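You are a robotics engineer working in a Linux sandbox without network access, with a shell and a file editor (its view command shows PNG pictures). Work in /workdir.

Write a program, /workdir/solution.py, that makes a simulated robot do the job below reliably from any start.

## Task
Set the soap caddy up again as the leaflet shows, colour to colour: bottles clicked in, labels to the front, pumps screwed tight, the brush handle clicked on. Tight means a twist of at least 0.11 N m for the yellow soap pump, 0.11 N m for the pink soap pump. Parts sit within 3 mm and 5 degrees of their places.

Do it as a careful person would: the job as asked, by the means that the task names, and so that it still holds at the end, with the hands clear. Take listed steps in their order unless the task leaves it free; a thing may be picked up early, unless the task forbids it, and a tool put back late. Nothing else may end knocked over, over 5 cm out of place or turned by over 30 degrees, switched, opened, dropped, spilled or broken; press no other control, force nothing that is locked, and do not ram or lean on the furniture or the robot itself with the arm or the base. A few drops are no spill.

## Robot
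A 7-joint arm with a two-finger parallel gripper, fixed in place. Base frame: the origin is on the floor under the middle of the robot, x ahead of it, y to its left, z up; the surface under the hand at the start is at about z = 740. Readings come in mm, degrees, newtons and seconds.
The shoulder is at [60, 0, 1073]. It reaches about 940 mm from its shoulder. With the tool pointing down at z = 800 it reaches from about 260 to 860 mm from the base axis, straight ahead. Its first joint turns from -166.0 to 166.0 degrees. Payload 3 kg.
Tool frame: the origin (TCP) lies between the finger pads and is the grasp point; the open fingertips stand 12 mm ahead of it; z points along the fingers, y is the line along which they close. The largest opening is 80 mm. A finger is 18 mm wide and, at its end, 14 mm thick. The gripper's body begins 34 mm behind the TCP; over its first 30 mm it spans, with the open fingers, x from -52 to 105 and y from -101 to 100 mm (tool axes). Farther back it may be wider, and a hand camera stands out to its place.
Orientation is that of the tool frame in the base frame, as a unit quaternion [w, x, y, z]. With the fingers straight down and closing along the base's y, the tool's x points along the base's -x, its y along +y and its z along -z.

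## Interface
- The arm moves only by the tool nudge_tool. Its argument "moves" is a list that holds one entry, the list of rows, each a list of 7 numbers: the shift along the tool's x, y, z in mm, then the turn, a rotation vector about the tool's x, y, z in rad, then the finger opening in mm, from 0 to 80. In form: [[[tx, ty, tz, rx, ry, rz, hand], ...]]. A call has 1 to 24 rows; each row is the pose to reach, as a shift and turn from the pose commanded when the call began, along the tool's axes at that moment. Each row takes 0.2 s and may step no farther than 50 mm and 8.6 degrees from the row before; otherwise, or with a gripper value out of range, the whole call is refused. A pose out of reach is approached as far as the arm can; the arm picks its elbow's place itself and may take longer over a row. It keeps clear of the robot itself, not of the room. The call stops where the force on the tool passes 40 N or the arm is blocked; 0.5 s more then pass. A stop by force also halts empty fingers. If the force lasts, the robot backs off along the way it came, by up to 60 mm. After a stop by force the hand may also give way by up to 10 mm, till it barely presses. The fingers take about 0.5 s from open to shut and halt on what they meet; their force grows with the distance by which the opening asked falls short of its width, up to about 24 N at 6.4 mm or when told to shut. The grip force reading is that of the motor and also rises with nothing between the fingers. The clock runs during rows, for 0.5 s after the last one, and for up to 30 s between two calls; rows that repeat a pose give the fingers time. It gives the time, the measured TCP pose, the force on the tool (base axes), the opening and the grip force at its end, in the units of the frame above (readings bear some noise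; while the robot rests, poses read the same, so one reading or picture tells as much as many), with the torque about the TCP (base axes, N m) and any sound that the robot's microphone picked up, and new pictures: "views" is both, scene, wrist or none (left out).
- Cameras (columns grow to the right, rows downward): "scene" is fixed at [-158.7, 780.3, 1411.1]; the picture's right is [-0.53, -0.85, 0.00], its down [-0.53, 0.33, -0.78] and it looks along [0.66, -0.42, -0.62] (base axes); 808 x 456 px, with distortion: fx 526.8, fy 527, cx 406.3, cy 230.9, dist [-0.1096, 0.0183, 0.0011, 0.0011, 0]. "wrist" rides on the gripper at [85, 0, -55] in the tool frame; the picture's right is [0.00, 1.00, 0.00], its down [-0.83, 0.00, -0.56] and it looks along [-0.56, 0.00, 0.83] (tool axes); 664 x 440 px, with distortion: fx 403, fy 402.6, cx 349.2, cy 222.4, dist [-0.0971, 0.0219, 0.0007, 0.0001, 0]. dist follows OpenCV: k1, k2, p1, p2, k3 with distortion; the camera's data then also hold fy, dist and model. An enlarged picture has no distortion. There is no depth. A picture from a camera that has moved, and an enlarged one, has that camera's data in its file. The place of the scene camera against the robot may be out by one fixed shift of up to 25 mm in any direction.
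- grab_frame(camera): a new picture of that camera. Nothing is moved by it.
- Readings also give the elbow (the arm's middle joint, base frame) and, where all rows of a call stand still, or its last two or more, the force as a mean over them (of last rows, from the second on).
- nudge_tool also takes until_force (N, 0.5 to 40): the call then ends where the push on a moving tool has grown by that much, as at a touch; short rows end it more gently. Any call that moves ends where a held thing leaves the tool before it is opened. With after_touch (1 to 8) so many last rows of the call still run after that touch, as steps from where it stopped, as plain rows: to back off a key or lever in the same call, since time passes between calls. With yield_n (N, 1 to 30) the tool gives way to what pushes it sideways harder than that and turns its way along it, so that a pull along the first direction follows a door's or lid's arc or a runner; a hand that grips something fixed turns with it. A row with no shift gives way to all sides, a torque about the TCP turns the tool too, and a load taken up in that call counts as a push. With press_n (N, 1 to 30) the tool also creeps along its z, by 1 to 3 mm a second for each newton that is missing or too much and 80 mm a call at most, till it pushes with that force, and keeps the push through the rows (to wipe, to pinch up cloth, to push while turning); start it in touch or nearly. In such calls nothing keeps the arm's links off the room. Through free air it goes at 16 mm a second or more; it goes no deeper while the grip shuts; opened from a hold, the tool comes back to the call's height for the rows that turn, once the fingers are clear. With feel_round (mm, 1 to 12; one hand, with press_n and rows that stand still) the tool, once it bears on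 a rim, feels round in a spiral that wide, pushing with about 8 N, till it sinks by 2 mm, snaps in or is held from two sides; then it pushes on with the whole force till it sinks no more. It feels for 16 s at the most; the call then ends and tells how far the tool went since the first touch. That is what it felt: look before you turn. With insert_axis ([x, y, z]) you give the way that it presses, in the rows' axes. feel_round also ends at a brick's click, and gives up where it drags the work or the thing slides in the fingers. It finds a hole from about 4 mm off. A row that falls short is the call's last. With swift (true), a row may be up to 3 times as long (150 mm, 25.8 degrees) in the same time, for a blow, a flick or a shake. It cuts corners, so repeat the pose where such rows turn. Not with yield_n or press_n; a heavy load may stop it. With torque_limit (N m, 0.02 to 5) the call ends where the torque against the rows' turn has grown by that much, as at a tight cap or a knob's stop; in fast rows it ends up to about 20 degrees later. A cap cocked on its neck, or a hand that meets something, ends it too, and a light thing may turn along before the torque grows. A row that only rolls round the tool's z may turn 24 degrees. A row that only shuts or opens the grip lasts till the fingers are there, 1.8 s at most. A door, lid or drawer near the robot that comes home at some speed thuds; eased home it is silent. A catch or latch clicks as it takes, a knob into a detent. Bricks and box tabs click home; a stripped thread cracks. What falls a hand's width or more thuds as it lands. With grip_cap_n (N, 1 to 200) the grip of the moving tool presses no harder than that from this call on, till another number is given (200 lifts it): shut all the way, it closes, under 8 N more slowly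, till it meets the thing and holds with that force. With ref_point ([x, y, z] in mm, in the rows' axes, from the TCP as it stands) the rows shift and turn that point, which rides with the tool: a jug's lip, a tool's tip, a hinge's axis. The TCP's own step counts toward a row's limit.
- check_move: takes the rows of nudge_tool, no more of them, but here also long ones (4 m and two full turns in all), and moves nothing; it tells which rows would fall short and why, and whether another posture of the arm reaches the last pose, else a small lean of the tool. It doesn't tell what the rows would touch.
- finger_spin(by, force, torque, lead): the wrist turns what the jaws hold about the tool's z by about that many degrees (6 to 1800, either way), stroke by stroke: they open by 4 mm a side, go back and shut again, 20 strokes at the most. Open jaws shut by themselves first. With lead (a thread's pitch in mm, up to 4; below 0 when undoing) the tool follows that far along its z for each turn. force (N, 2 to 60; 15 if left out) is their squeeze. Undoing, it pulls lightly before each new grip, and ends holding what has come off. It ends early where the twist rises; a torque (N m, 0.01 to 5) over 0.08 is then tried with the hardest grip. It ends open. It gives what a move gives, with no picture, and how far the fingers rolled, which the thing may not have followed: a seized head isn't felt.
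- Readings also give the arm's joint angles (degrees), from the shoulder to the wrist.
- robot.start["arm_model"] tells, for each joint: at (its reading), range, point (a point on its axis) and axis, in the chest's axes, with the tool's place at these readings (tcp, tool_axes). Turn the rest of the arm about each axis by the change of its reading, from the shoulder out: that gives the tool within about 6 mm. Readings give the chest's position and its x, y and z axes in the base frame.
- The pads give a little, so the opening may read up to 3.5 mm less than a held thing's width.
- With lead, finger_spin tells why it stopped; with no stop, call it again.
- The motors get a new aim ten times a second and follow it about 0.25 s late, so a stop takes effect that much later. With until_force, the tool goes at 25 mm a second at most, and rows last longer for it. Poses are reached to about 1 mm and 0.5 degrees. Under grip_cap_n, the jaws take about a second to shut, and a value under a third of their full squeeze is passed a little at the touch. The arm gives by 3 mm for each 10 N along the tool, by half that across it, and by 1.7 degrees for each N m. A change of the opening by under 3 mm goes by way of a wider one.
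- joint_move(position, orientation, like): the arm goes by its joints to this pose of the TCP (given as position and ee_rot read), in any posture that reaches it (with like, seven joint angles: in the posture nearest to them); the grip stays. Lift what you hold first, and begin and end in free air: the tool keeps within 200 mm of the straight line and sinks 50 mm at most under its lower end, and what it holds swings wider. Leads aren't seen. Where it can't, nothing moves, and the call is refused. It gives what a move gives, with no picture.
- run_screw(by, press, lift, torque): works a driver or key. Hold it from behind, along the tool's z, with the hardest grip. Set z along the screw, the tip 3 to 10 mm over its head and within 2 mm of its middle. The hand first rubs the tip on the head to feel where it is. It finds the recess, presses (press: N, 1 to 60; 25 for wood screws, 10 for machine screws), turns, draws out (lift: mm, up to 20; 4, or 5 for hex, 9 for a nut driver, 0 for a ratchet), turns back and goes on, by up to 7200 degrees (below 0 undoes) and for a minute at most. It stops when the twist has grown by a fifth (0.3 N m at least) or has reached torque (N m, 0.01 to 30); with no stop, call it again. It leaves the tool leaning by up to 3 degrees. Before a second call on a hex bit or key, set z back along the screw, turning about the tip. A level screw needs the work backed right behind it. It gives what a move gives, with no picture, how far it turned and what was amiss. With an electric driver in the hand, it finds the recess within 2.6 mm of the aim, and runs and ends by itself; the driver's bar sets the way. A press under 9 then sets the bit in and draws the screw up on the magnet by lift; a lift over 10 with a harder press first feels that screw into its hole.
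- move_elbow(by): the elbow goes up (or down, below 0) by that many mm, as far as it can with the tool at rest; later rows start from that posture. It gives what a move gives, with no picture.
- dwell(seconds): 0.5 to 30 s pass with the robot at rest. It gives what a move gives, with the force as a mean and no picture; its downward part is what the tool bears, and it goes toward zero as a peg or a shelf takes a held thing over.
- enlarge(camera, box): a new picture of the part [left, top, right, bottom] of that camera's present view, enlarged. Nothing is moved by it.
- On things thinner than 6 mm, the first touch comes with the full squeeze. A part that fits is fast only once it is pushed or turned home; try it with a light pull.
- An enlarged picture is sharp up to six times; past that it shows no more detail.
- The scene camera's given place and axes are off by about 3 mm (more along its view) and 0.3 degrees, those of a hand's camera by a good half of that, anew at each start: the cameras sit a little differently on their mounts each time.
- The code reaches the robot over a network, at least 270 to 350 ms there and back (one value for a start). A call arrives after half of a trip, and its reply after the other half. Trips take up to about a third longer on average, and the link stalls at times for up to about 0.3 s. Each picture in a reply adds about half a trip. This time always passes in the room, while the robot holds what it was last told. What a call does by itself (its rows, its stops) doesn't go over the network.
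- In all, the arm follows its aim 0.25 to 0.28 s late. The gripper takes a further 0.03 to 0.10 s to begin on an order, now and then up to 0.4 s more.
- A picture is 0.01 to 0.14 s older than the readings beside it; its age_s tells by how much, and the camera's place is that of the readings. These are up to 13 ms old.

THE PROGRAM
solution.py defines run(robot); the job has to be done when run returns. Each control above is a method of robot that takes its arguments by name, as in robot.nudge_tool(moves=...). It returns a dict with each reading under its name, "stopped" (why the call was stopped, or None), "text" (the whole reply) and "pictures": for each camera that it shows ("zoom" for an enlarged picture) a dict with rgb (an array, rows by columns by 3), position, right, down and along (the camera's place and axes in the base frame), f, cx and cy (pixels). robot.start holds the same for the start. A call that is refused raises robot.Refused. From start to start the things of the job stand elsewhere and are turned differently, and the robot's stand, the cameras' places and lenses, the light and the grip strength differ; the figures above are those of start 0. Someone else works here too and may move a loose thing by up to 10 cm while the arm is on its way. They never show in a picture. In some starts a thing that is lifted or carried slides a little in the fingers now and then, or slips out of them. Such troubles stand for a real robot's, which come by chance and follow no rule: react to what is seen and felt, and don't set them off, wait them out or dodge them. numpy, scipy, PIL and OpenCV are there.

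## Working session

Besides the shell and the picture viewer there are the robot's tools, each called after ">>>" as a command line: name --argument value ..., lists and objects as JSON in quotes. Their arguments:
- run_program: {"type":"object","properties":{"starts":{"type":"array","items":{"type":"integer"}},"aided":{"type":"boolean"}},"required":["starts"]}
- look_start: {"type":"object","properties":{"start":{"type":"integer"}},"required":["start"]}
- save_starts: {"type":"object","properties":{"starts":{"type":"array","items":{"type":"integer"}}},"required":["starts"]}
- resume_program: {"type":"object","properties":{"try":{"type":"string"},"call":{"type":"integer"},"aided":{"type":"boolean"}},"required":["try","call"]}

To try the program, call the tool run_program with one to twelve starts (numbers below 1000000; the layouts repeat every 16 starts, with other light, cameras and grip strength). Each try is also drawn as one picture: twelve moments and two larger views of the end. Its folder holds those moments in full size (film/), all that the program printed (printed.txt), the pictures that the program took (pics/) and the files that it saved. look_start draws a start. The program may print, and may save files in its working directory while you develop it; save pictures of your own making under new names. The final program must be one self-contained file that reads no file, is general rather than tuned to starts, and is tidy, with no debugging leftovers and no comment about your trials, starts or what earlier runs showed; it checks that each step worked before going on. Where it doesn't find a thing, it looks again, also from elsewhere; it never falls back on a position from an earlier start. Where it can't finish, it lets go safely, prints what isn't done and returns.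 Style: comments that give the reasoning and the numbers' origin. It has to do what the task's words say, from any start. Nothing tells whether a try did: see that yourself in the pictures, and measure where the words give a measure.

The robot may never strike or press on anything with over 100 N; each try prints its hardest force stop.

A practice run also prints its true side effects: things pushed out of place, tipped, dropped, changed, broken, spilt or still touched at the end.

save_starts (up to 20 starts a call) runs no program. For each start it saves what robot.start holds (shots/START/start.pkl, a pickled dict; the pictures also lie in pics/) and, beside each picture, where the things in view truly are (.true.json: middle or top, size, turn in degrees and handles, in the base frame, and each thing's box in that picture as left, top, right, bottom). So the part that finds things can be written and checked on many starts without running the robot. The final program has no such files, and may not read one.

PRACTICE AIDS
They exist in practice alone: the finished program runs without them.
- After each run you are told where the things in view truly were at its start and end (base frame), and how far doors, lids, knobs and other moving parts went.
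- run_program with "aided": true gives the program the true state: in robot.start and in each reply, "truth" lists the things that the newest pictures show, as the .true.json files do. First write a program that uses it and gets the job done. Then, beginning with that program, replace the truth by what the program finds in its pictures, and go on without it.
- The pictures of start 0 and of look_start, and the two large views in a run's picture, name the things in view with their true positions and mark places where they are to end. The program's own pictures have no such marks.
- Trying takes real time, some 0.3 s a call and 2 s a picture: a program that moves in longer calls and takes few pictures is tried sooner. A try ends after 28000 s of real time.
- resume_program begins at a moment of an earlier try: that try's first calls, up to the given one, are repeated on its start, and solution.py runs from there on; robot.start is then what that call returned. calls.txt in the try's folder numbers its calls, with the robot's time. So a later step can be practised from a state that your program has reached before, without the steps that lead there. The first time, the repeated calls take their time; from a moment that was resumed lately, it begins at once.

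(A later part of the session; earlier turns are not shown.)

View /workdir/tmp/m0.png

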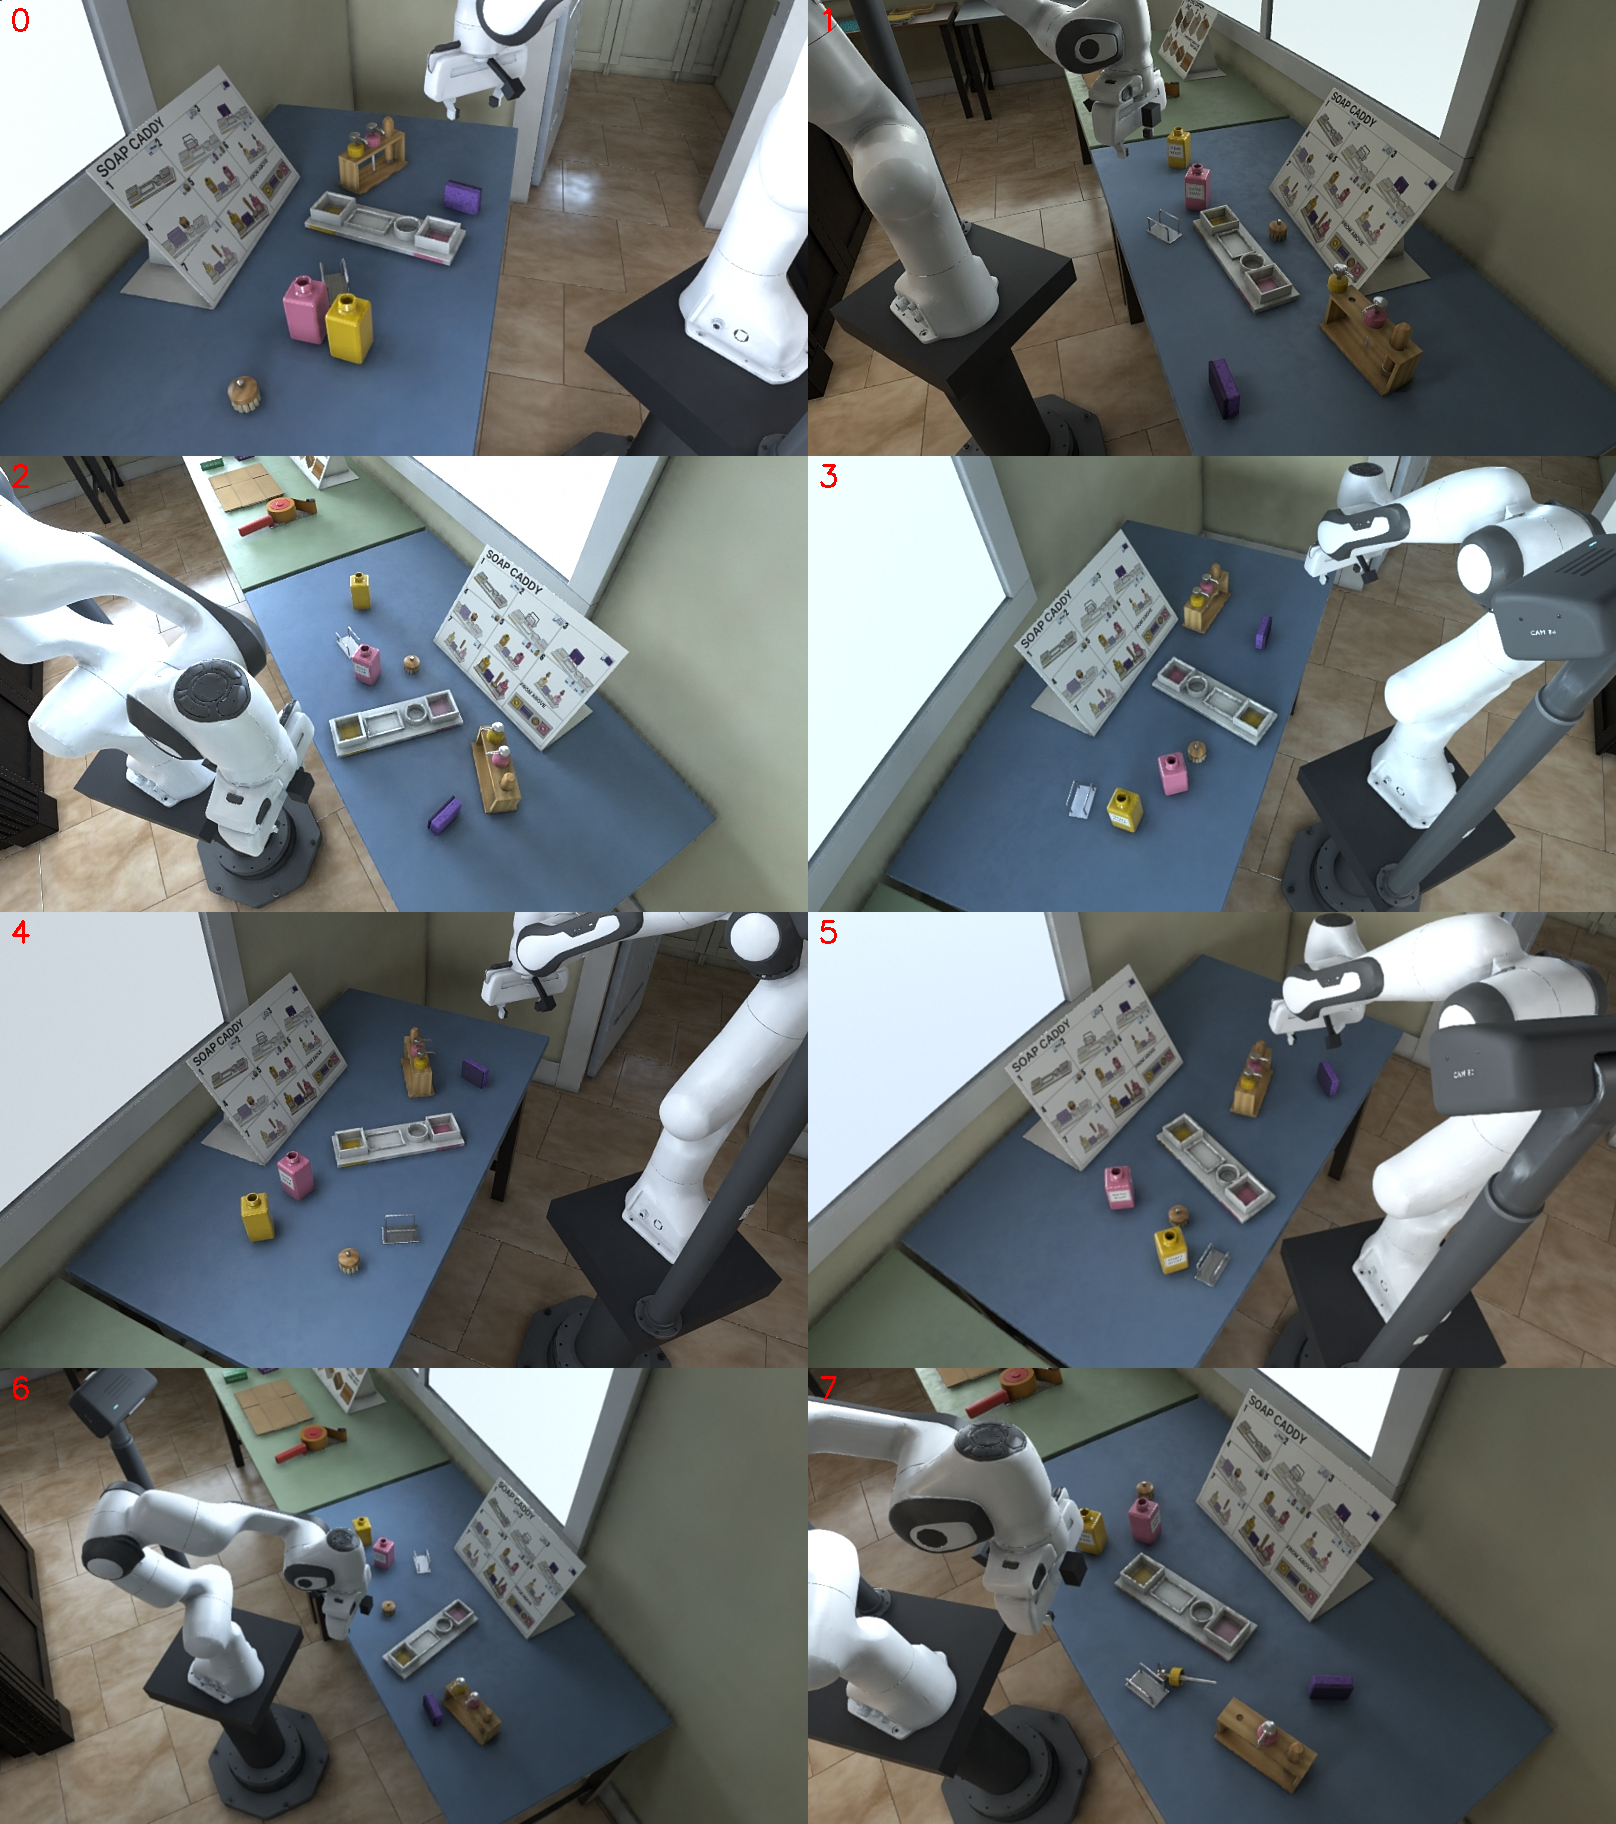

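View /workdir/tmp/m1.png

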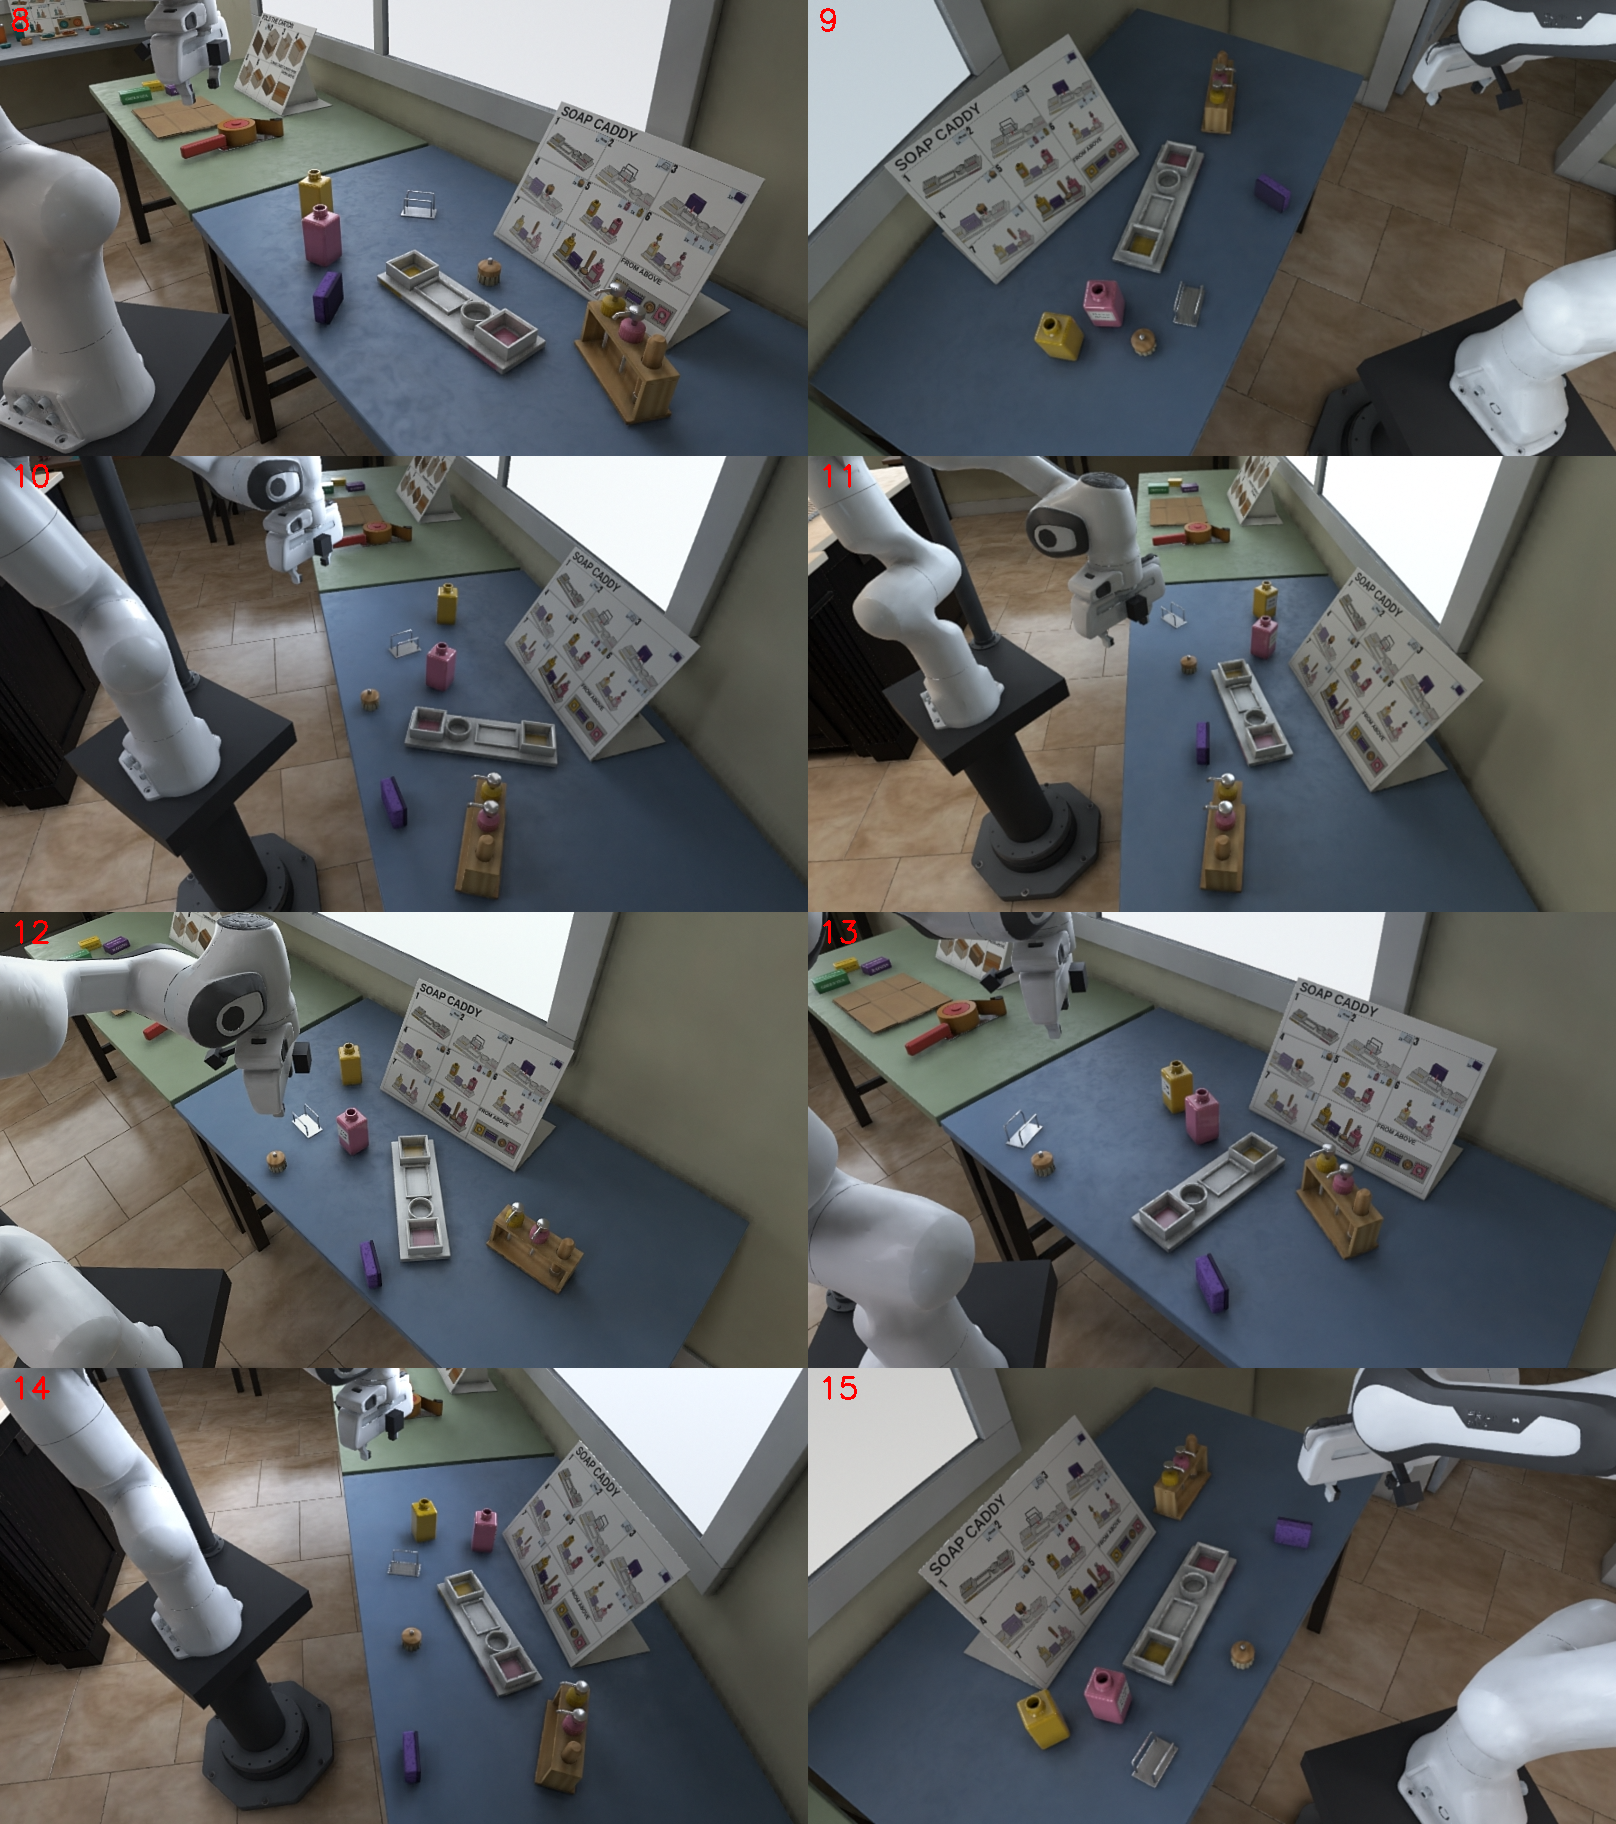

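```bash
cd /workdir; cat > solution.py <<'EOF'
import numpy as np, cv2, pickle
def run(robot):
    print(robot.start['text'])
    for i,box in enumerate([[480,90,780,350],[490,95,640,200],[600,130,770,240],[490,170,640,280],[590,200,740,340],[540,220,680,340]]):
        r=robot.enlarge(camera='scene',box=box)
        p=r['pictures']['zoom']
        print({k:(v.shape if k=='rgb' else v) for k,v in p.items()}, r['text'])
    for i,box in enumerate([[370,240,550,380],[570,270,700,430],[290,160,360,280],[390,180,450,230],[465,245,515,295],[300,260,360,330]]):
        r=robot.enlarge(camera='scene',box=box)
        p=r['pictures']['zoom']
        print({k:(v.shape if k=='rgb' else v) for k,v in p.items()}, r['text'])
EOF
```

```text
(no output)
```

>>> run_program --starts '[8]' --aided true

```text
start 8: the program ran to its end; ended at 6 s after 12 calls; force stops 0; side effects: none; picture: runs/002_start8/film.png
truly, at the start (base frame, mm): soap caddy middle [536.0, 285.0, 760.0], turned -42.0 degrees; sponge rack middle [431.0, 622.0, 763.0], turned -3.0 degrees; scouring sponge middle [325.0, 257.0, 768.0], turned -95.0 degrees; brush head middle [590.0, 389.0, 763.0], turned 98.0 degrees; dish soap bottle middle [215.0, 566.0, 796.0], turned 164.0 degrees; yellow soap pump middle [762.0, 212.0, 811.0], turned -71.0 degrees; hand soap bottle middle [272.0, 412.0, 796.0], turned -113.0 degrees; pink soap pump middle [780.0, 160.0, 811.0], turned -71.0 degrees; brush handle middle [808.0, 112.0, 806.0], turned -71.0 degrees
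truly, at the end (base frame, mm): soap caddy middle [536.0, 285.0, 760.0], turned -42.0 degrees; sponge rack middle [431.0, 622.0, 763.0], turned -3.0 degrees; scouring sponge middle [325.0, 257.0, 768.0], turned -95.0 degrees; brush head middle [590.0, 389.0, 763.0], turned 98.0 degrees; dish soap bottle middle [215.0, 566.0, 796.0], turned 164.0 degrees; yellow soap pump middle [762.0, 212.0, 811.0], turned -71.0 degrees; hand soap bottle middle [272.0, 412.0, 796.0], turned -113.0 degrees; pink soap pump middle [780.0, 160.0, 811.0], turned -71.0 degrees; brush handle middle [808.0, 112.0, 806.0], turned -71.0 degrees
y': 252.4, 'age_s': 0.04, 'rgb': (455, 808, 3)} 4.06 times; it has an f, cx and cy of its own
{'position': array([ 565.4, -482.6, 1359.4]), 'right': array([0.9885, 0.1511, 0.    ]), 'down': array([ 0.0762, -0.4985, -0.8635]), 'along': array([-0.1305,  0.8536, -0.5043]), 'f': 1771.3, 'cx': -428.7, 'cy': 101.0, 'age_s': 0.019, 'rgb': (455, 808, 3)} 3.12 times; it has an f, cx and cy of its own
{'position': array([ 565.4, -482.6, 1359.4]), 'right': array([0.9885, 0.1511, 0.    ]), 'down': array([ 0.0762, -0.4985, -0.8635]), 'along': array([-0.1305,  0.8536, -0.5043]), 'f': 2092.0, 'cx': -363.1, 'cy': 41.7, 'age_s': 0.034, 'rgb': (455, 808, 3)} 3.69 times; it has an f, cx and cy of its own
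{'position': array([ 565.4, -482.6, 1359.4]), 'right': array([0.9885, 0.1511, 0.    ]), 'down': array([ 0.0762, -0.4985, -0.8635]), 'along': array([-0.1305,  0.8536, -0.5043]), 'f': 1820.0, 'cx': 229.1, 'cy': -29.4, 'age_s': 0.039, 'rgb': (455, 808, 3)} 3.21 times; it has an f, cx and cy of its own
{'position': array([ 565.4, -482.6, 1359.4]), 'right': array([0.9885, 0.1511, 0.    ]), 'down': array([ 0.0762, -0.4985, -0.8635]), 'along': array([-0.1305,  0.8536, -0.5043]), 'f': 1537.5, 'cx': -234.7, 'cy': -106.9, 'age_s': 0.021, 'rgb': (455, 808, 3)} 2.71 times; it has an f, cx and cy of its own
{'position': array([ 565.4, -482.6, 1359.4]), 'right': array([0.9885, 0.1511, 0.    ]), 'down': array([ 0.0762, -0.4985, -0.8635]), 'along': array([-0.1305,  0.8536, -0.5043]), 'f': 2139.6, 'cx': 712.4, 'cy': 269.2, 'age_s': 0.036, 'rgb': (455, 808, 3)} 3.77 times; it has an f, cx and cy of its own
{'position': array([ 565.4, -482.6, 1359.4]), 'right': array([0.9885, 0.1511, 0.    ]), 'down': array([ 0.0762, -0.4985, -0.8635]), 'along': array([-0.1305,  0.8536, -0.5043]), 'f': 5154.0, 'cx': 279.4, 'cy': 463.3, 'age_s': 0.031, 'rgb': (455, 808, 3)} 9.09 times; it has an f, cx and cy of its own
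{'position': array([ 565.4, -482.6, 1359.4]), 'right': array([0.9885, 0.1511, 0.    ]), 'down': array([ 0.0762, -0.4985, -0.8635]), 'along': array([-0.1305,  0.8536, -0.5043]), 'f': 5135.8, 'cx': -356.2, 'cy': -127.8, 'age_s': 0.036, 'rgb': (455, 808, 3)} 9.05 times; it has an f, cx and cy of its own
{'position': array([ 565.4, -482.6, 1359.4]), 'right': array([0.9885, 0.1511, 0.    ]), 'down': array([ 0.0762, -0.4985, -0.8635]), 'along': array([-0.1305,  0.8536, -0.5043]), 'f': 3653.7, 'cx': 898.3, 'cy': -187.5, 'age_s': 0.041, 'rgb': (455, 808, 3)} 6.44 times; it has an f, cx and cy of its own
```

```bash
cd /workdir; ls runs/002_start8 runs/002_start8/pics; cat runs/002_start8/calls.txt; cat > mont.py <<'EOF'
import sys, cv2, numpy as np
out=sys.argv[1]; cols=int(sys.argv[2]); files=sys.argv[3:]
ims=[cv2.imread(f) for f in files]
h=max(i.shape[0] for i in ims); w=max(i.shape[1] for i in ims)
T=[]
for f,i in zip(files,ims):
    t=np.zeros((h,w,3),np.uint8); t[:i.shape[0],:i.shape[1]]=i
    cv2.putText(t,f.split('/')[-1][:-4],(5,20),0,0.6,(0,0,255),2); T.append(t)
while len(T)%cols: T.append(np.zeros((h,w,3),np.uint8))
m=np.vstack([np.hstack(T[r:r+cols]) for r in range(0,len(T),cols)])
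if m.shape[1]>2000: m=cv2.resize(m,None,fx=2000/m.shape[1],fy=2000/m.shape[1],interpolation=cv2.INTER_AREA)
cv2.imwrite(out,m)
EOF
python3 mont.py tmp/a.png 2 $(ls runs/002_start8/pics/*zoom*.png | head -6); python3 mont.py tmp/b.png 2 $(ls runs/002_start8/pics/*zoom*.png | tail -6)
```

```text
runs/002_start8:
calls.txt
film
film.png
pics
printed.txt
solution.py

runs/002_start8/pics:
000_scene.json
000_scene.png
000_wrist.json
000_wrist.png
001_zoom.json
001_zoom.png
002_zoom.json
002_zoom.png
003_zoom.json
003_zoom.png
004_zoom.json
004_zoom.png
005_zoom.json
005_zoom.png
006_zoom.json
006_zoom.png
007_zoom.json
007_zoom.png
008_zoom.json
008_zoom.png
009_zoom.json
009_zoom.png
010_zoom.json
010_zoom.png
011_zoom.json
011_zoom.png
012_zoom.json
012_zoom.png
1 0.2 s enlarge
2 0.7 s enlarge
3 1.1 s enlarge
4 1.6 s enlarge
5 2.1 s enlarge
6 2.6 s enlarge
7 3.1 s enlarge
8 3.6 s enlarge
9 4.0 s enlarge
10 4.5 s enlarge
11 5.0 s enlarge
12 5.5 s enlarge
```

View /workdir/tmp/a.png

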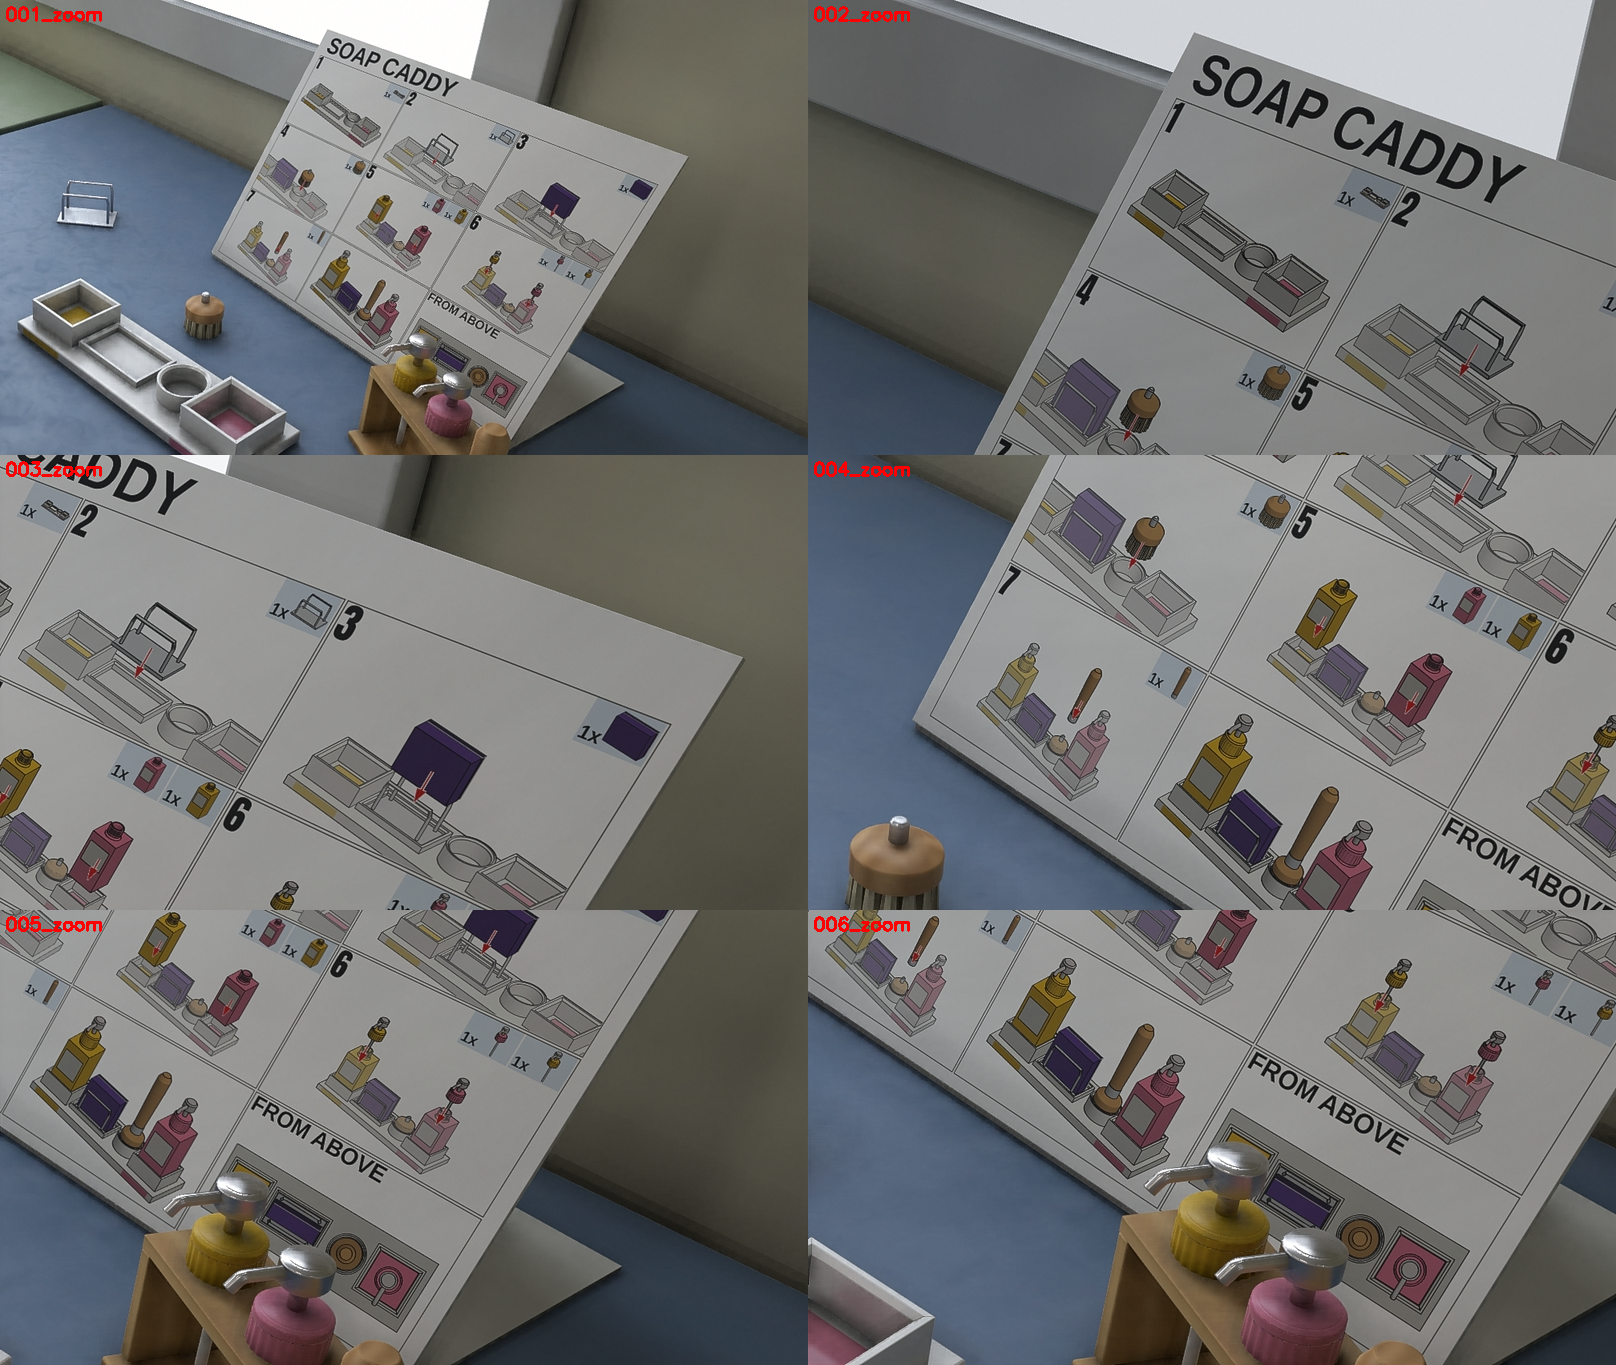

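View /workdir/tmp/b.png

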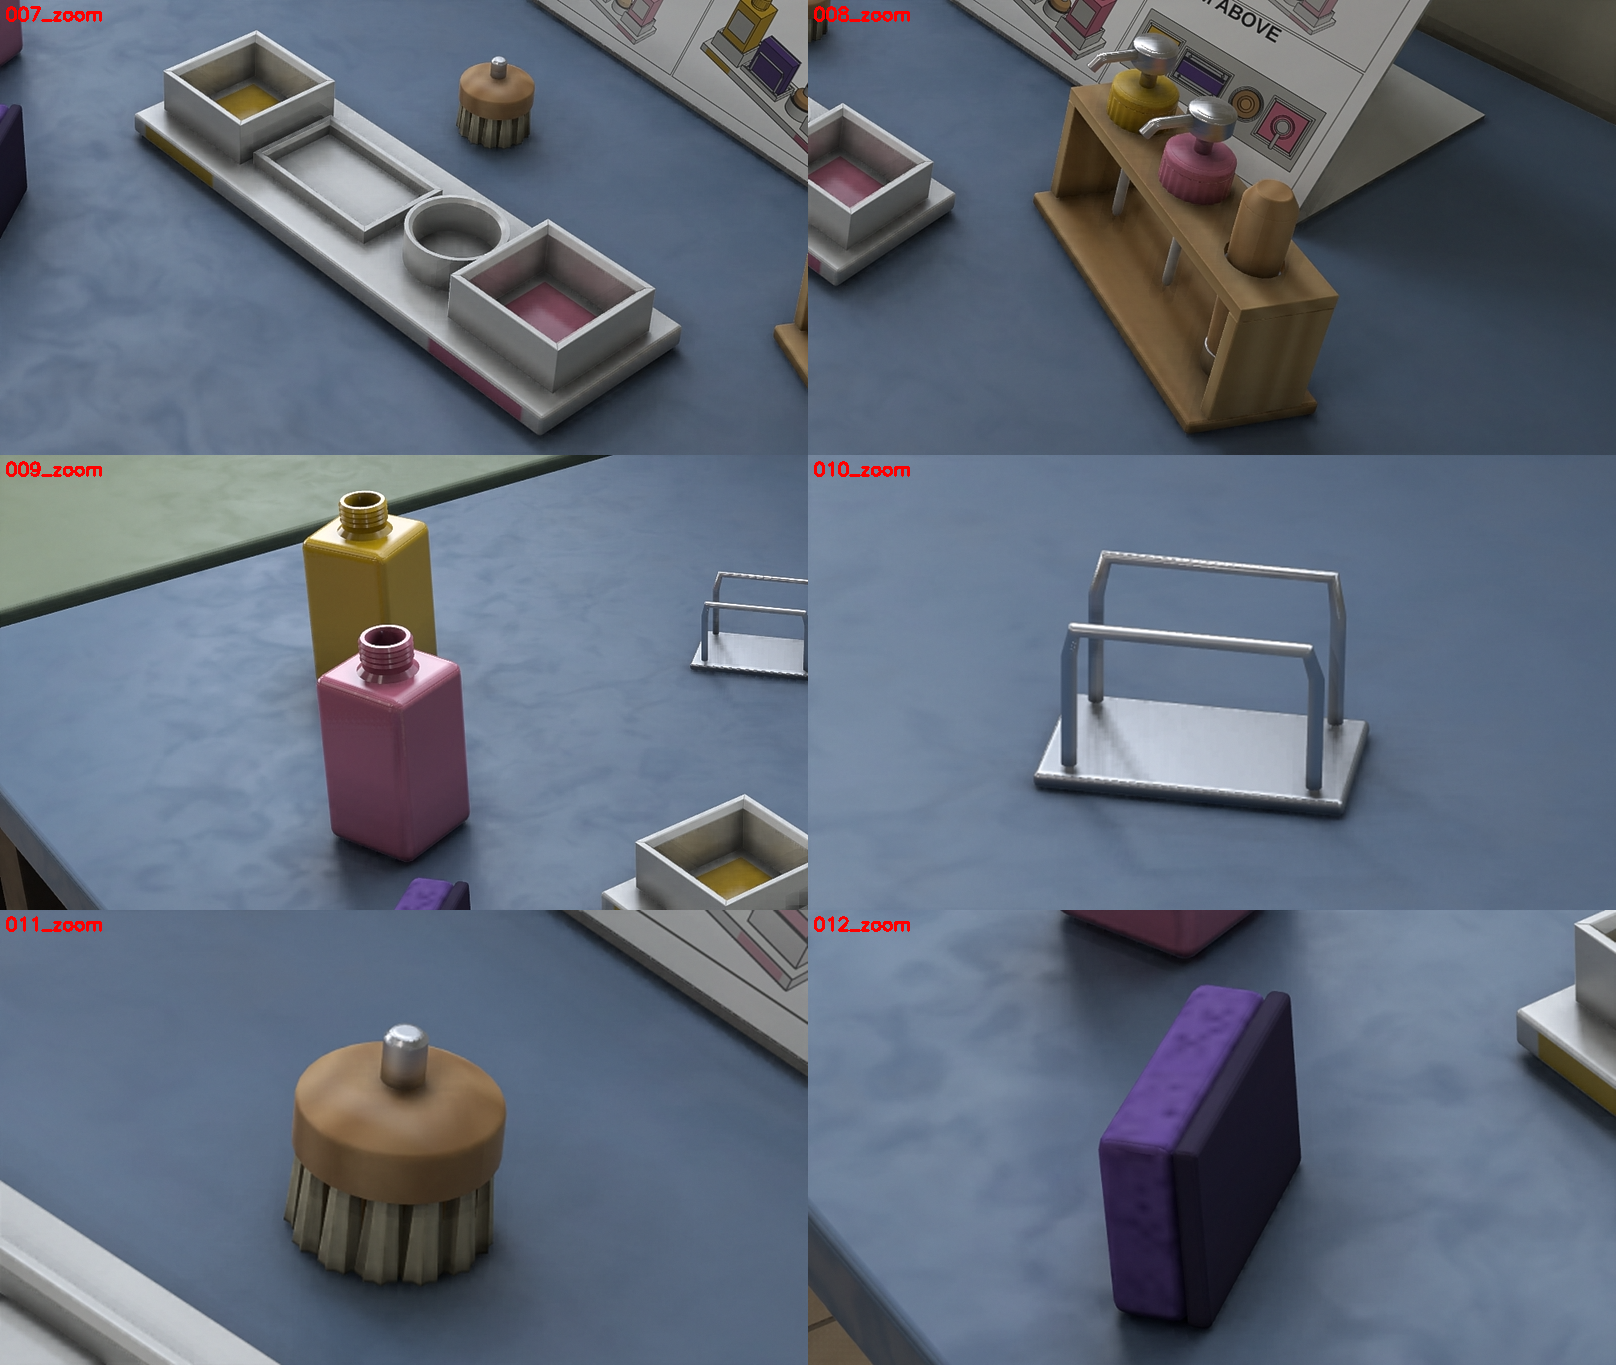

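```bash
cd /workdir; cat > solution.py <<'EOF'
import numpy as np, cv2, pickle
def run(robot):
    tr=robot.start['truth']
    print(type(tr), tr if not isinstance(tr,dict) else tr.keys())
    things=tr if isinstance(tr,list) else tr.get('scene',tr)
    p=robot.start['pictures']['scene']
    def proj(P):
        d=np.array(P)-p['position']; x=d@p['right']/(d@p['along']); y=d@p['down']/(d@p['along'])
        r2=x*x+y*y; k=1+p['dist'][0]*r2+p['dist'][1]*r2*r2
        return p['cx']+p['f']*x*k, p['cy']+p['fy']*y*k
    if isinstance(things,dict): things=things['things']
    for t in things:
        if t['name']=='yellow soap pump':
            u,v=proj(t['centre'])
            robot.enlarge(camera='scene',box=[int(u-70),int(v-40),int(u+70),int(v+40)])
            robot.dwell(seconds=5)
            robot.enlarge(camera='scene',box=[int(u-70),int(v-40),int(u+70),int(v+40)])
            break
EOF
```

```text
(no output)
```

>>> run_program --starts '[1,7,17,23]' --aided true

```text
start 1: the program ran to its end; ended at 7 s after 3 calls; force stops 0; side effects: none; picture: runs/003_start1/film.png
truly, at the start (base frame, mm): soap caddy middle [495.0, 372.0, 760.0], turned -41.0 degrees; sponge rack middle [301.0, 379.0, 763.0], turned -15.0 degrees; scouring sponge middle [596.0, 45.0, 768.0], turned 133.0 degrees; brush head middle [542.0, 479.0, 763.0], turned 162.0 degrees; dish soap bottle middle [182.0, 681.0, 796.0], turned 8.0 degrees; yellow soap pump middle [719.0, 277.0, 811.0], turned 57.0 degrees; hand soap bottle middle [321.0, 516.0, 796.0], turned 12.0 degrees; pink soap pump middle [778.0, 221.0, 811.0], turned -38.0 degrees; brush handle middle [828.0, 195.0, 806.0], turned -38.0 degrees
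truly, at the end (base frame, mm): soap caddy middle [495.0, 372.0, 760.0], turned -41.0 degrees; sponge rack middle [301.0, 379.0, 763.0], turned -15.0 degrees; scouring sponge middle [596.0, 45.0, 768.0], turned 133.0 degrees; brush head middle [542.0, 479.0, 763.0], turned 162.0 degrees; dish soap bottle middle [182.0, 681.0, 796.0], turned 8.0 degrees; yellow soap pump middle [719.0, 277.0, 811.0], turned 57.0 degrees; hand soap bottle middle [321.0, 516.0, 796.0], turned 12.0 degrees; pink soap pump middle [778.0, 221.0, 811.0], turned -38.0 degrees; brush handle middle [828.0, 195.0, 806.0], turned -38.0 degrees
<class 'list'> [{'name': 'soap caddy', 'centre': [495.0, 372.0, 760.0], 'size': [310.0, 100.0, 40.0], 'yaw': -41.0, 'tilt': 0, 'foot_top_z': [740.0, 780.0]}, {'name': 'sponge rack', 'centre': [301.0, 379.0, 763.0], 'size': [76.0, 46.0, 46.0], 'yaw': -15.0, 'tilt': 0, 'foot_top_z': [740.0, 786.0]}, {'name': 'scouring sponge', 'centre': [596.0, 45.0, 768.0], 'size': [74.0, 27.0, 56.0], 'yaw': 133.0, 'tilt': 0, 'foot_top_z': [740.0, 796.0]}, {'name': 'brush head', 'centre': [542.0, 479.0, 763.0], 'size': [42.0, 42.0, 47.0], 'yaw': 162.0, 'tilt': 0, 'foot_top_z': [740.0, 787.0]}, {'name': 'dish soap bottle', 'centre': [182.0, 681.0, 796.0], 'size': [54.0, 54.0, 112.0], 'yaw': 8.0, 'tilt': 0, 'foot_top_z': [740.0, 852.0]}, {'name': 'yellow soap pump', 'centre': [719.0, 277.0, 811.0], 'size': [34.0, 54.0, 118.0], 'yaw': 57.0, 'tilt': 3, 'foot_top_z': [751.0, 872.0]}, {'name': 'hand soap bottle', 'centre': [321.0, 516.0, 796.0], 'size': [54.0, 54.0, 112.0], 'yaw': 12.0, 'tilt': 0, 'foot_top_z': [740.0, 852.0]}, {'name': 'pink soap pump', 'centre': [778.0, 221.0, 811.0], 'size': [34.0, 54.0, 118.0], 'yaw': -38.0, 'tilt': 0, 'foot_top_z': [752.0, 870.0]}, {'name':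 'brush handle', 'centre': [828.0, 195.0, 806.0], 'size': [25.0, 25.0, 116.0], 'yaw': -38.0, 'tilt': 0, 'foot_top_z': [748.0, 864.0]}]

start 7: the program ran to its end; ended at 7 s after 3 calls; force stops 0; side effects: none; picture: runs/003_start7/film.png
truly, at the start (base frame, mm): soap caddy middle [531.0, 301.0, 760.0], turned -26.0 degrees; sponge rack middle [501.0, 105.0, 763.0], turned -28.0 degrees; scouring sponge middle [846.0, 161.0, 768.0], turned -171.0 degrees; brush head middle [364.0, 602.0, 763.0], turned 0.0 degrees; dish soap bottle middle [286.0, 427.0, 796.0], turned -6.0 degrees; yellow soap pump middle [573.0, 134.0, 772.0], turned 84.0 degrees; hand soap bottle middle [401.0, 480.0, 796.0], turned 79.0 degrees; pink soap pump middle [733.0, 19.0, 811.0], turned -26.0 degrees; brush handle middle [787.0, 5.0, 806.0], turned -26.0 degrees; drying stand middle [737.0, 29.0, 781.0], turned -26.0 degrees
truly, at the end (base frame, mm): soap caddy middle [531.0, 301.0, 760.0], turned -26.0 degrees; sponge rack middle [501.0, 105.0, 763.0], turned -28.0 degrees; scouring sponge middle [846.0, 161.0, 768.0], turned -171.0 degrees; brush head middle [364.0, 602.0, 763.0], turned 0.0 degrees; dish soap bottle middle [286.0, 427.0, 796.0], turned -6.0 degrees; yellow soap pump middle [573.0, 134.0, 772.0], turned 84.0 degrees; hand soap bottle middle [401.0, 480.0, 796.0], turned 79.0 degrees; pink soap pump middle [733.0, 19.0, 811.0], turned -26.0 degrees; brush handle middle [787.0, 5.0, 806.0], turned -26.0 degrees; drying stand middle [737.0, 29.0, 781.0], turned -26.0 degrees
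<class 'list'> [{'name': 'soap caddy', 'centre': [531.0, 301.0, 760.0], 'size': [310.0, 100.0, 40.0], 'yaw': -26.0, 'tilt': 0, 'foot_top_z': [740.0, 780.0]}, {'name': 'sponge rack', 'centre': [501.0, 105.0, 763.0], 'size': [76.0, 46.0, 46.0], 'yaw': -28.0, 'tilt': 0, 'foot_top_z': [740.0, 786.0]}, {'name': 'scouring sponge', 'centre': [846.0, 161.0, 768.0], 'size': [74.0, 27.0, 56.0], 'yaw': -171.0, 'tilt': 0, 'foot_top_z': [740.0, 796.0]}, {'name': 'brush head', 'centre': [364.0, 602.0, 763.0], 'size': [42.0, 42.0, 47.0], 'yaw': 0.0, 'tilt': 0, 'foot_top_z': [740.0, 787.0]}, {'name': 'dish soap bottle', 'centre': [286.0, 427.0, 796.0], 'size': [54.0, 54.0, 112.0], 'yaw': -6.0, 'tilt': 0, 'foot_top_z': [740.0, 852.0]}, {'name': 'yellow soap pump', 'centre': [573.0, 134.0, 772.0], 'size': [34.0, 54.0, 118.0], 'yaw': 84.0, 'tilt': 101, 'foot_top_z': [730.0, 813.0]}, {'name': 'hand soap bottle', 'centre': [401.0, 480.0, 796.0], 'size': [54.0, 54.0, 112.0], 'yaw': 79.0, 'tilt': 0, 'foot_top_z': [740.0, 852.0]}, {'name': 'pink soap pump', 'centre': [733.0, 19.0, 811.0], 'size': [34.0, 54.0, 118.0], 'yaw': -26.0, 'tilt': 0, 'foot_top_z': [752.0, 870.0]}, {'name': 'brush handle', 'centre': [787.0, 5.0, 806.0], 'size': [25.0, 25.0, 116.0], 'yaw': -26.0, 'tilt': 0, 'foot_top_z': [748.0, 864.0]}, {'name': 'drying stand', 'centre': [737.0, 29.0, 781.0], 'size': [170.0, 70.0, 82.0], 'yaw': -26.0, 'tilt': 0, 'foot_top_z': [740.0, 822.0]}]

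start 17: the program ran to its end; ended at 7 s after 3 calls; force stops 0; side effects: none; picture: runs/003_start17/film.png
truly, at the start (base frame, mm): soap caddy middle [495.0, 372.0, 760.0], turned -41.0 degrees; sponge rack middle [301.0, 379.0, 763.0], turned -15.0 degrees; scouring sponge middle [596.0, 45.0, 768.0], turned 133.0 degrees; brush head middle [542.0, 479.0, 763.0], turned 162.0 degrees; dish soap bottle middle [182.0, 681.0, 796.0], turned 8.0 degrees; yellow soap pump middle [719.0, 277.0, 811.0], turned 57.0 degrees; hand soap bottle middle [321.0, 516.0, 796.0], turned 12.0 degrees; pink soap pump middle [778.0, 221.0, 811.0], turned -38.0 degrees; brush handle middle [828.0, 195.0, 806.0], turned -38.0 degrees
truly, at the end (base frame, mm): soap caddy middle [495.0, 372.0, 760.0], turned -41.0 degrees; sponge rack middle [301.0, 379.0, 763.0], turned -15.0 degrees; scouring sponge middle [596.0, 45.0, 768.0], turned 133.0 degrees; brush head middle [542.0, 479.0, 763.0], turned 162.0 degrees; dish soap bottle middle [182.0, 681.0, 796.0], turned 8.0 degrees; yellow soap pump middle [719.0, 277.0, 811.0], turned 57.0 degrees; hand soap bottle middle [321.0, 516.0, 796.0], turned 12.0 degrees; pink soap pump middle [778.0, 221.0, 811.0], turned -38.0 degrees; brush handle middle [828.0, 195.0, 806.0], turned -38.0 degrees
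<class 'list'> [{'name': 'soap caddy', 'centre': [495.0, 372.0, 760.0], 'size': [310.0, 100.0, 40.0], 'yaw': -41.0, 'tilt': 0, 'foot_top_z': [740.0, 780.0]}, {'name': 'sponge rack', 'centre': [301.0, 379.0, 763.0], 'size': [76.0, 46.0, 46.0], 'yaw': -15.0, 'tilt': 0, 'foot_top_z': [740.0, 786.0]}, {'name': 'scouring sponge', 'centre': [596.0, 45.0, 768.0], 'size': [74.0, 27.0, 56.0], 'yaw': 133.0, 'tilt': 0, 'foot_top_z': [740.0, 796.0]}, {'name': 'brush head', 'centre': [542.0, 479.0, 763.0], 'size': [42.0, 42.0, 47.0], 'yaw': 162.0, 'tilt': 0, 'foot_top_z': [740.0, 787.0]}, {'name': 'dish soap bottle', 'centre': [182.0, 681.0, 796.0], 'size': [54.0, 54.0, 112.0], 'yaw': 8.0, 'tilt': 0, 'foot_top_z': [740.0, 852.0]}, {'name': 'yellow soap pump', 'centre': [719.0, 277.0, 811.0], 'size': [34.0, 54.0, 118.0], 'yaw': 57.0, 'tilt': 3, 'foot_top_z': [751.0, 872.0]}, {'name': 'hand soap bottle', 'centre': [321.0, 516.0, 796.0], 'size': [54.0, 54.0, 112.0], 'yaw': 12.0, 'tilt': 0, 'foot_top_z': [740.0, 852.0]}, {'name': 'pink soap pump', 'centre': [778.0, 221.0, 811.0], 'size': [34.0, 54.0, 118.0], 'yaw': -38.0, 'tilt': 0, 'foot_top_z': [752.0, 870.0]}, {'name': 'brush handle', 'centre': [828.0, 195.0, 806.0], 'size': [25.0, 25.0, 116.0], 'yaw': -38.0, 'tilt': 0, 'foot_top_z': [748.0, 864.0]}]

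start 23: the program ran to its end; ended at 7 s after 3 calls; force stops 0; side effects: none; picture: runs/003_start23/film.png
truly, at the start (base frame, mm): soap caddy middle [531.0, 301.0, 760.0], turned -26.0 degrees; sponge rack middle [501.0, 105.0, 763.0], turned -28.0 degrees; scouring sponge middle [846.0, 161.0, 768.0], turned -171.0 degrees; brush head middle [364.0, 602.0, 763.0], turned 0.0 degrees; dish soap bottle middle [286.0, 427.0, 796.0], turned -6.0 degrees; yellow soap pump middle [573.0, 134.0, 772.0], turned 84.0 degrees; hand soap bottle middle [401.0, 480.0, 796.0], turned 79.0 degrees; pink soap pump middle [733.0, 19.0, 811.0], turned -26.0 degrees; brush handle middle [787.0, 5.0, 806.0], turned -26.0 degrees; drying stand middle [737.0, 29.0, 781.0], turned -26.0 degrees
truly, at the end (base frame, mm): soap caddy middle [531.0, 301.0, 760.0], turned -26.0 degrees; sponge rack middle [501.0, 105.0, 763.0], turned -28.0 degrees; scouring sponge middle [846.0, 161.0, 768.0], turned -171.0 degrees; brush head middle [364.0, 602.0, 763.0], turned 0.0 degrees; dish soap bottle middle [286.0, 427.0, 796.0], turned -6.0 degrees; yellow soap pump middle [573.0, 134.0, 772.0], turned 84.0 degrees; hand soap bottle middle [401.0, 480.0, 796.0], turned 79.0 degrees; pink soap pump middle [733.0, 19.0, 811.0], turned -26.0 degrees; brush handle middle [787.0, 5.0, 806.0], turned -26.0 degrees; drying stand middle [737.0, 29.0, 781.0], turned -26.0 degrees
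<class 'list'> [{'name': 'soap caddy', 'centre': [531.0, 301.0, 760.0], 'size': [310.0, 100.0, 40.0], 'yaw': -26.0, 'tilt': 0, 'foot_top_z': [740.0, 780.0]}, {'name': 'sponge rack', 'centre': [501.0, 105.0, 763.0], 'size': [76.0, 46.0, 46.0], 'yaw': -28.0, 'tilt': 0, 'foot_top_z': [740.0, 786.0]}, {'name': 'scouring sponge', 'centre': [846.0, 161.0, 768.0], 'size': [74.0, 27.0, 56.0], 'yaw': -171.0, 'tilt': 0, 'foot_top_z': [740.0, 796.0]}, {'name': 'brush head', 'centre': [364.0, 602.0, 763.0], 'size': [42.0, 42.0, 47.0], 'yaw': 0.0, 'tilt': 0, 'foot_top_z': [740.0, 787.0]}, {'name': 'dish soap bottle', 'centre': [286.0, 427.0, 796.0], 'size': [54.0, 54.0, 112.0], 'yaw': -6.0, 'tilt': 0, 'foot_top_z': [740.0, 852.0]}, {'name': 'yellow soap pump', 'centre': [573.0, 134.0, 772.0], 'size': [34.0, 54.0, 118.0], 'yaw': 84.0, 'tilt': 101, 'foot_top_z': [730.0, 813.0]}, {'name': 'hand soap bottle', 'centre': [401.0, 480.0, 796.0], 'size': [54.0, 54.0, 112.0], 'yaw': 79.0, 'tilt': 0, 'foot_top_z': [740.0, 852.0]}, {'name': 'pink soap pump', 'centre': [733.0, 19.0, 811.0], 'size': [34.0, 54.0, 118.0], 'yaw': -26.0, 'tilt': 0, 'foot_top_z': [752.0, 870.0]}, {'name': 'brush handle', 'centre': [787.0, 5.0, 806.0], 'size': [25.0, 25.0, 116.0], 'yaw': -26.0, 'tilt': 0, 'foot_top_z': [748.0, 864.0]}, {'name': 'drying stand', 'centre': [737.0, 29.0, 781.0], 'size': [170.0, 70.0, 82.0], 'yaw': -26.0, 'tilt': 0, 'foot_top_z': [740.0, 822.0]}]
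```

```bash
cd /workdir; python3 mont.py tmp/a.png 2 runs/003_start{1,7,17,23}/pics/001_zoom.png
```

```text
(no output)
```

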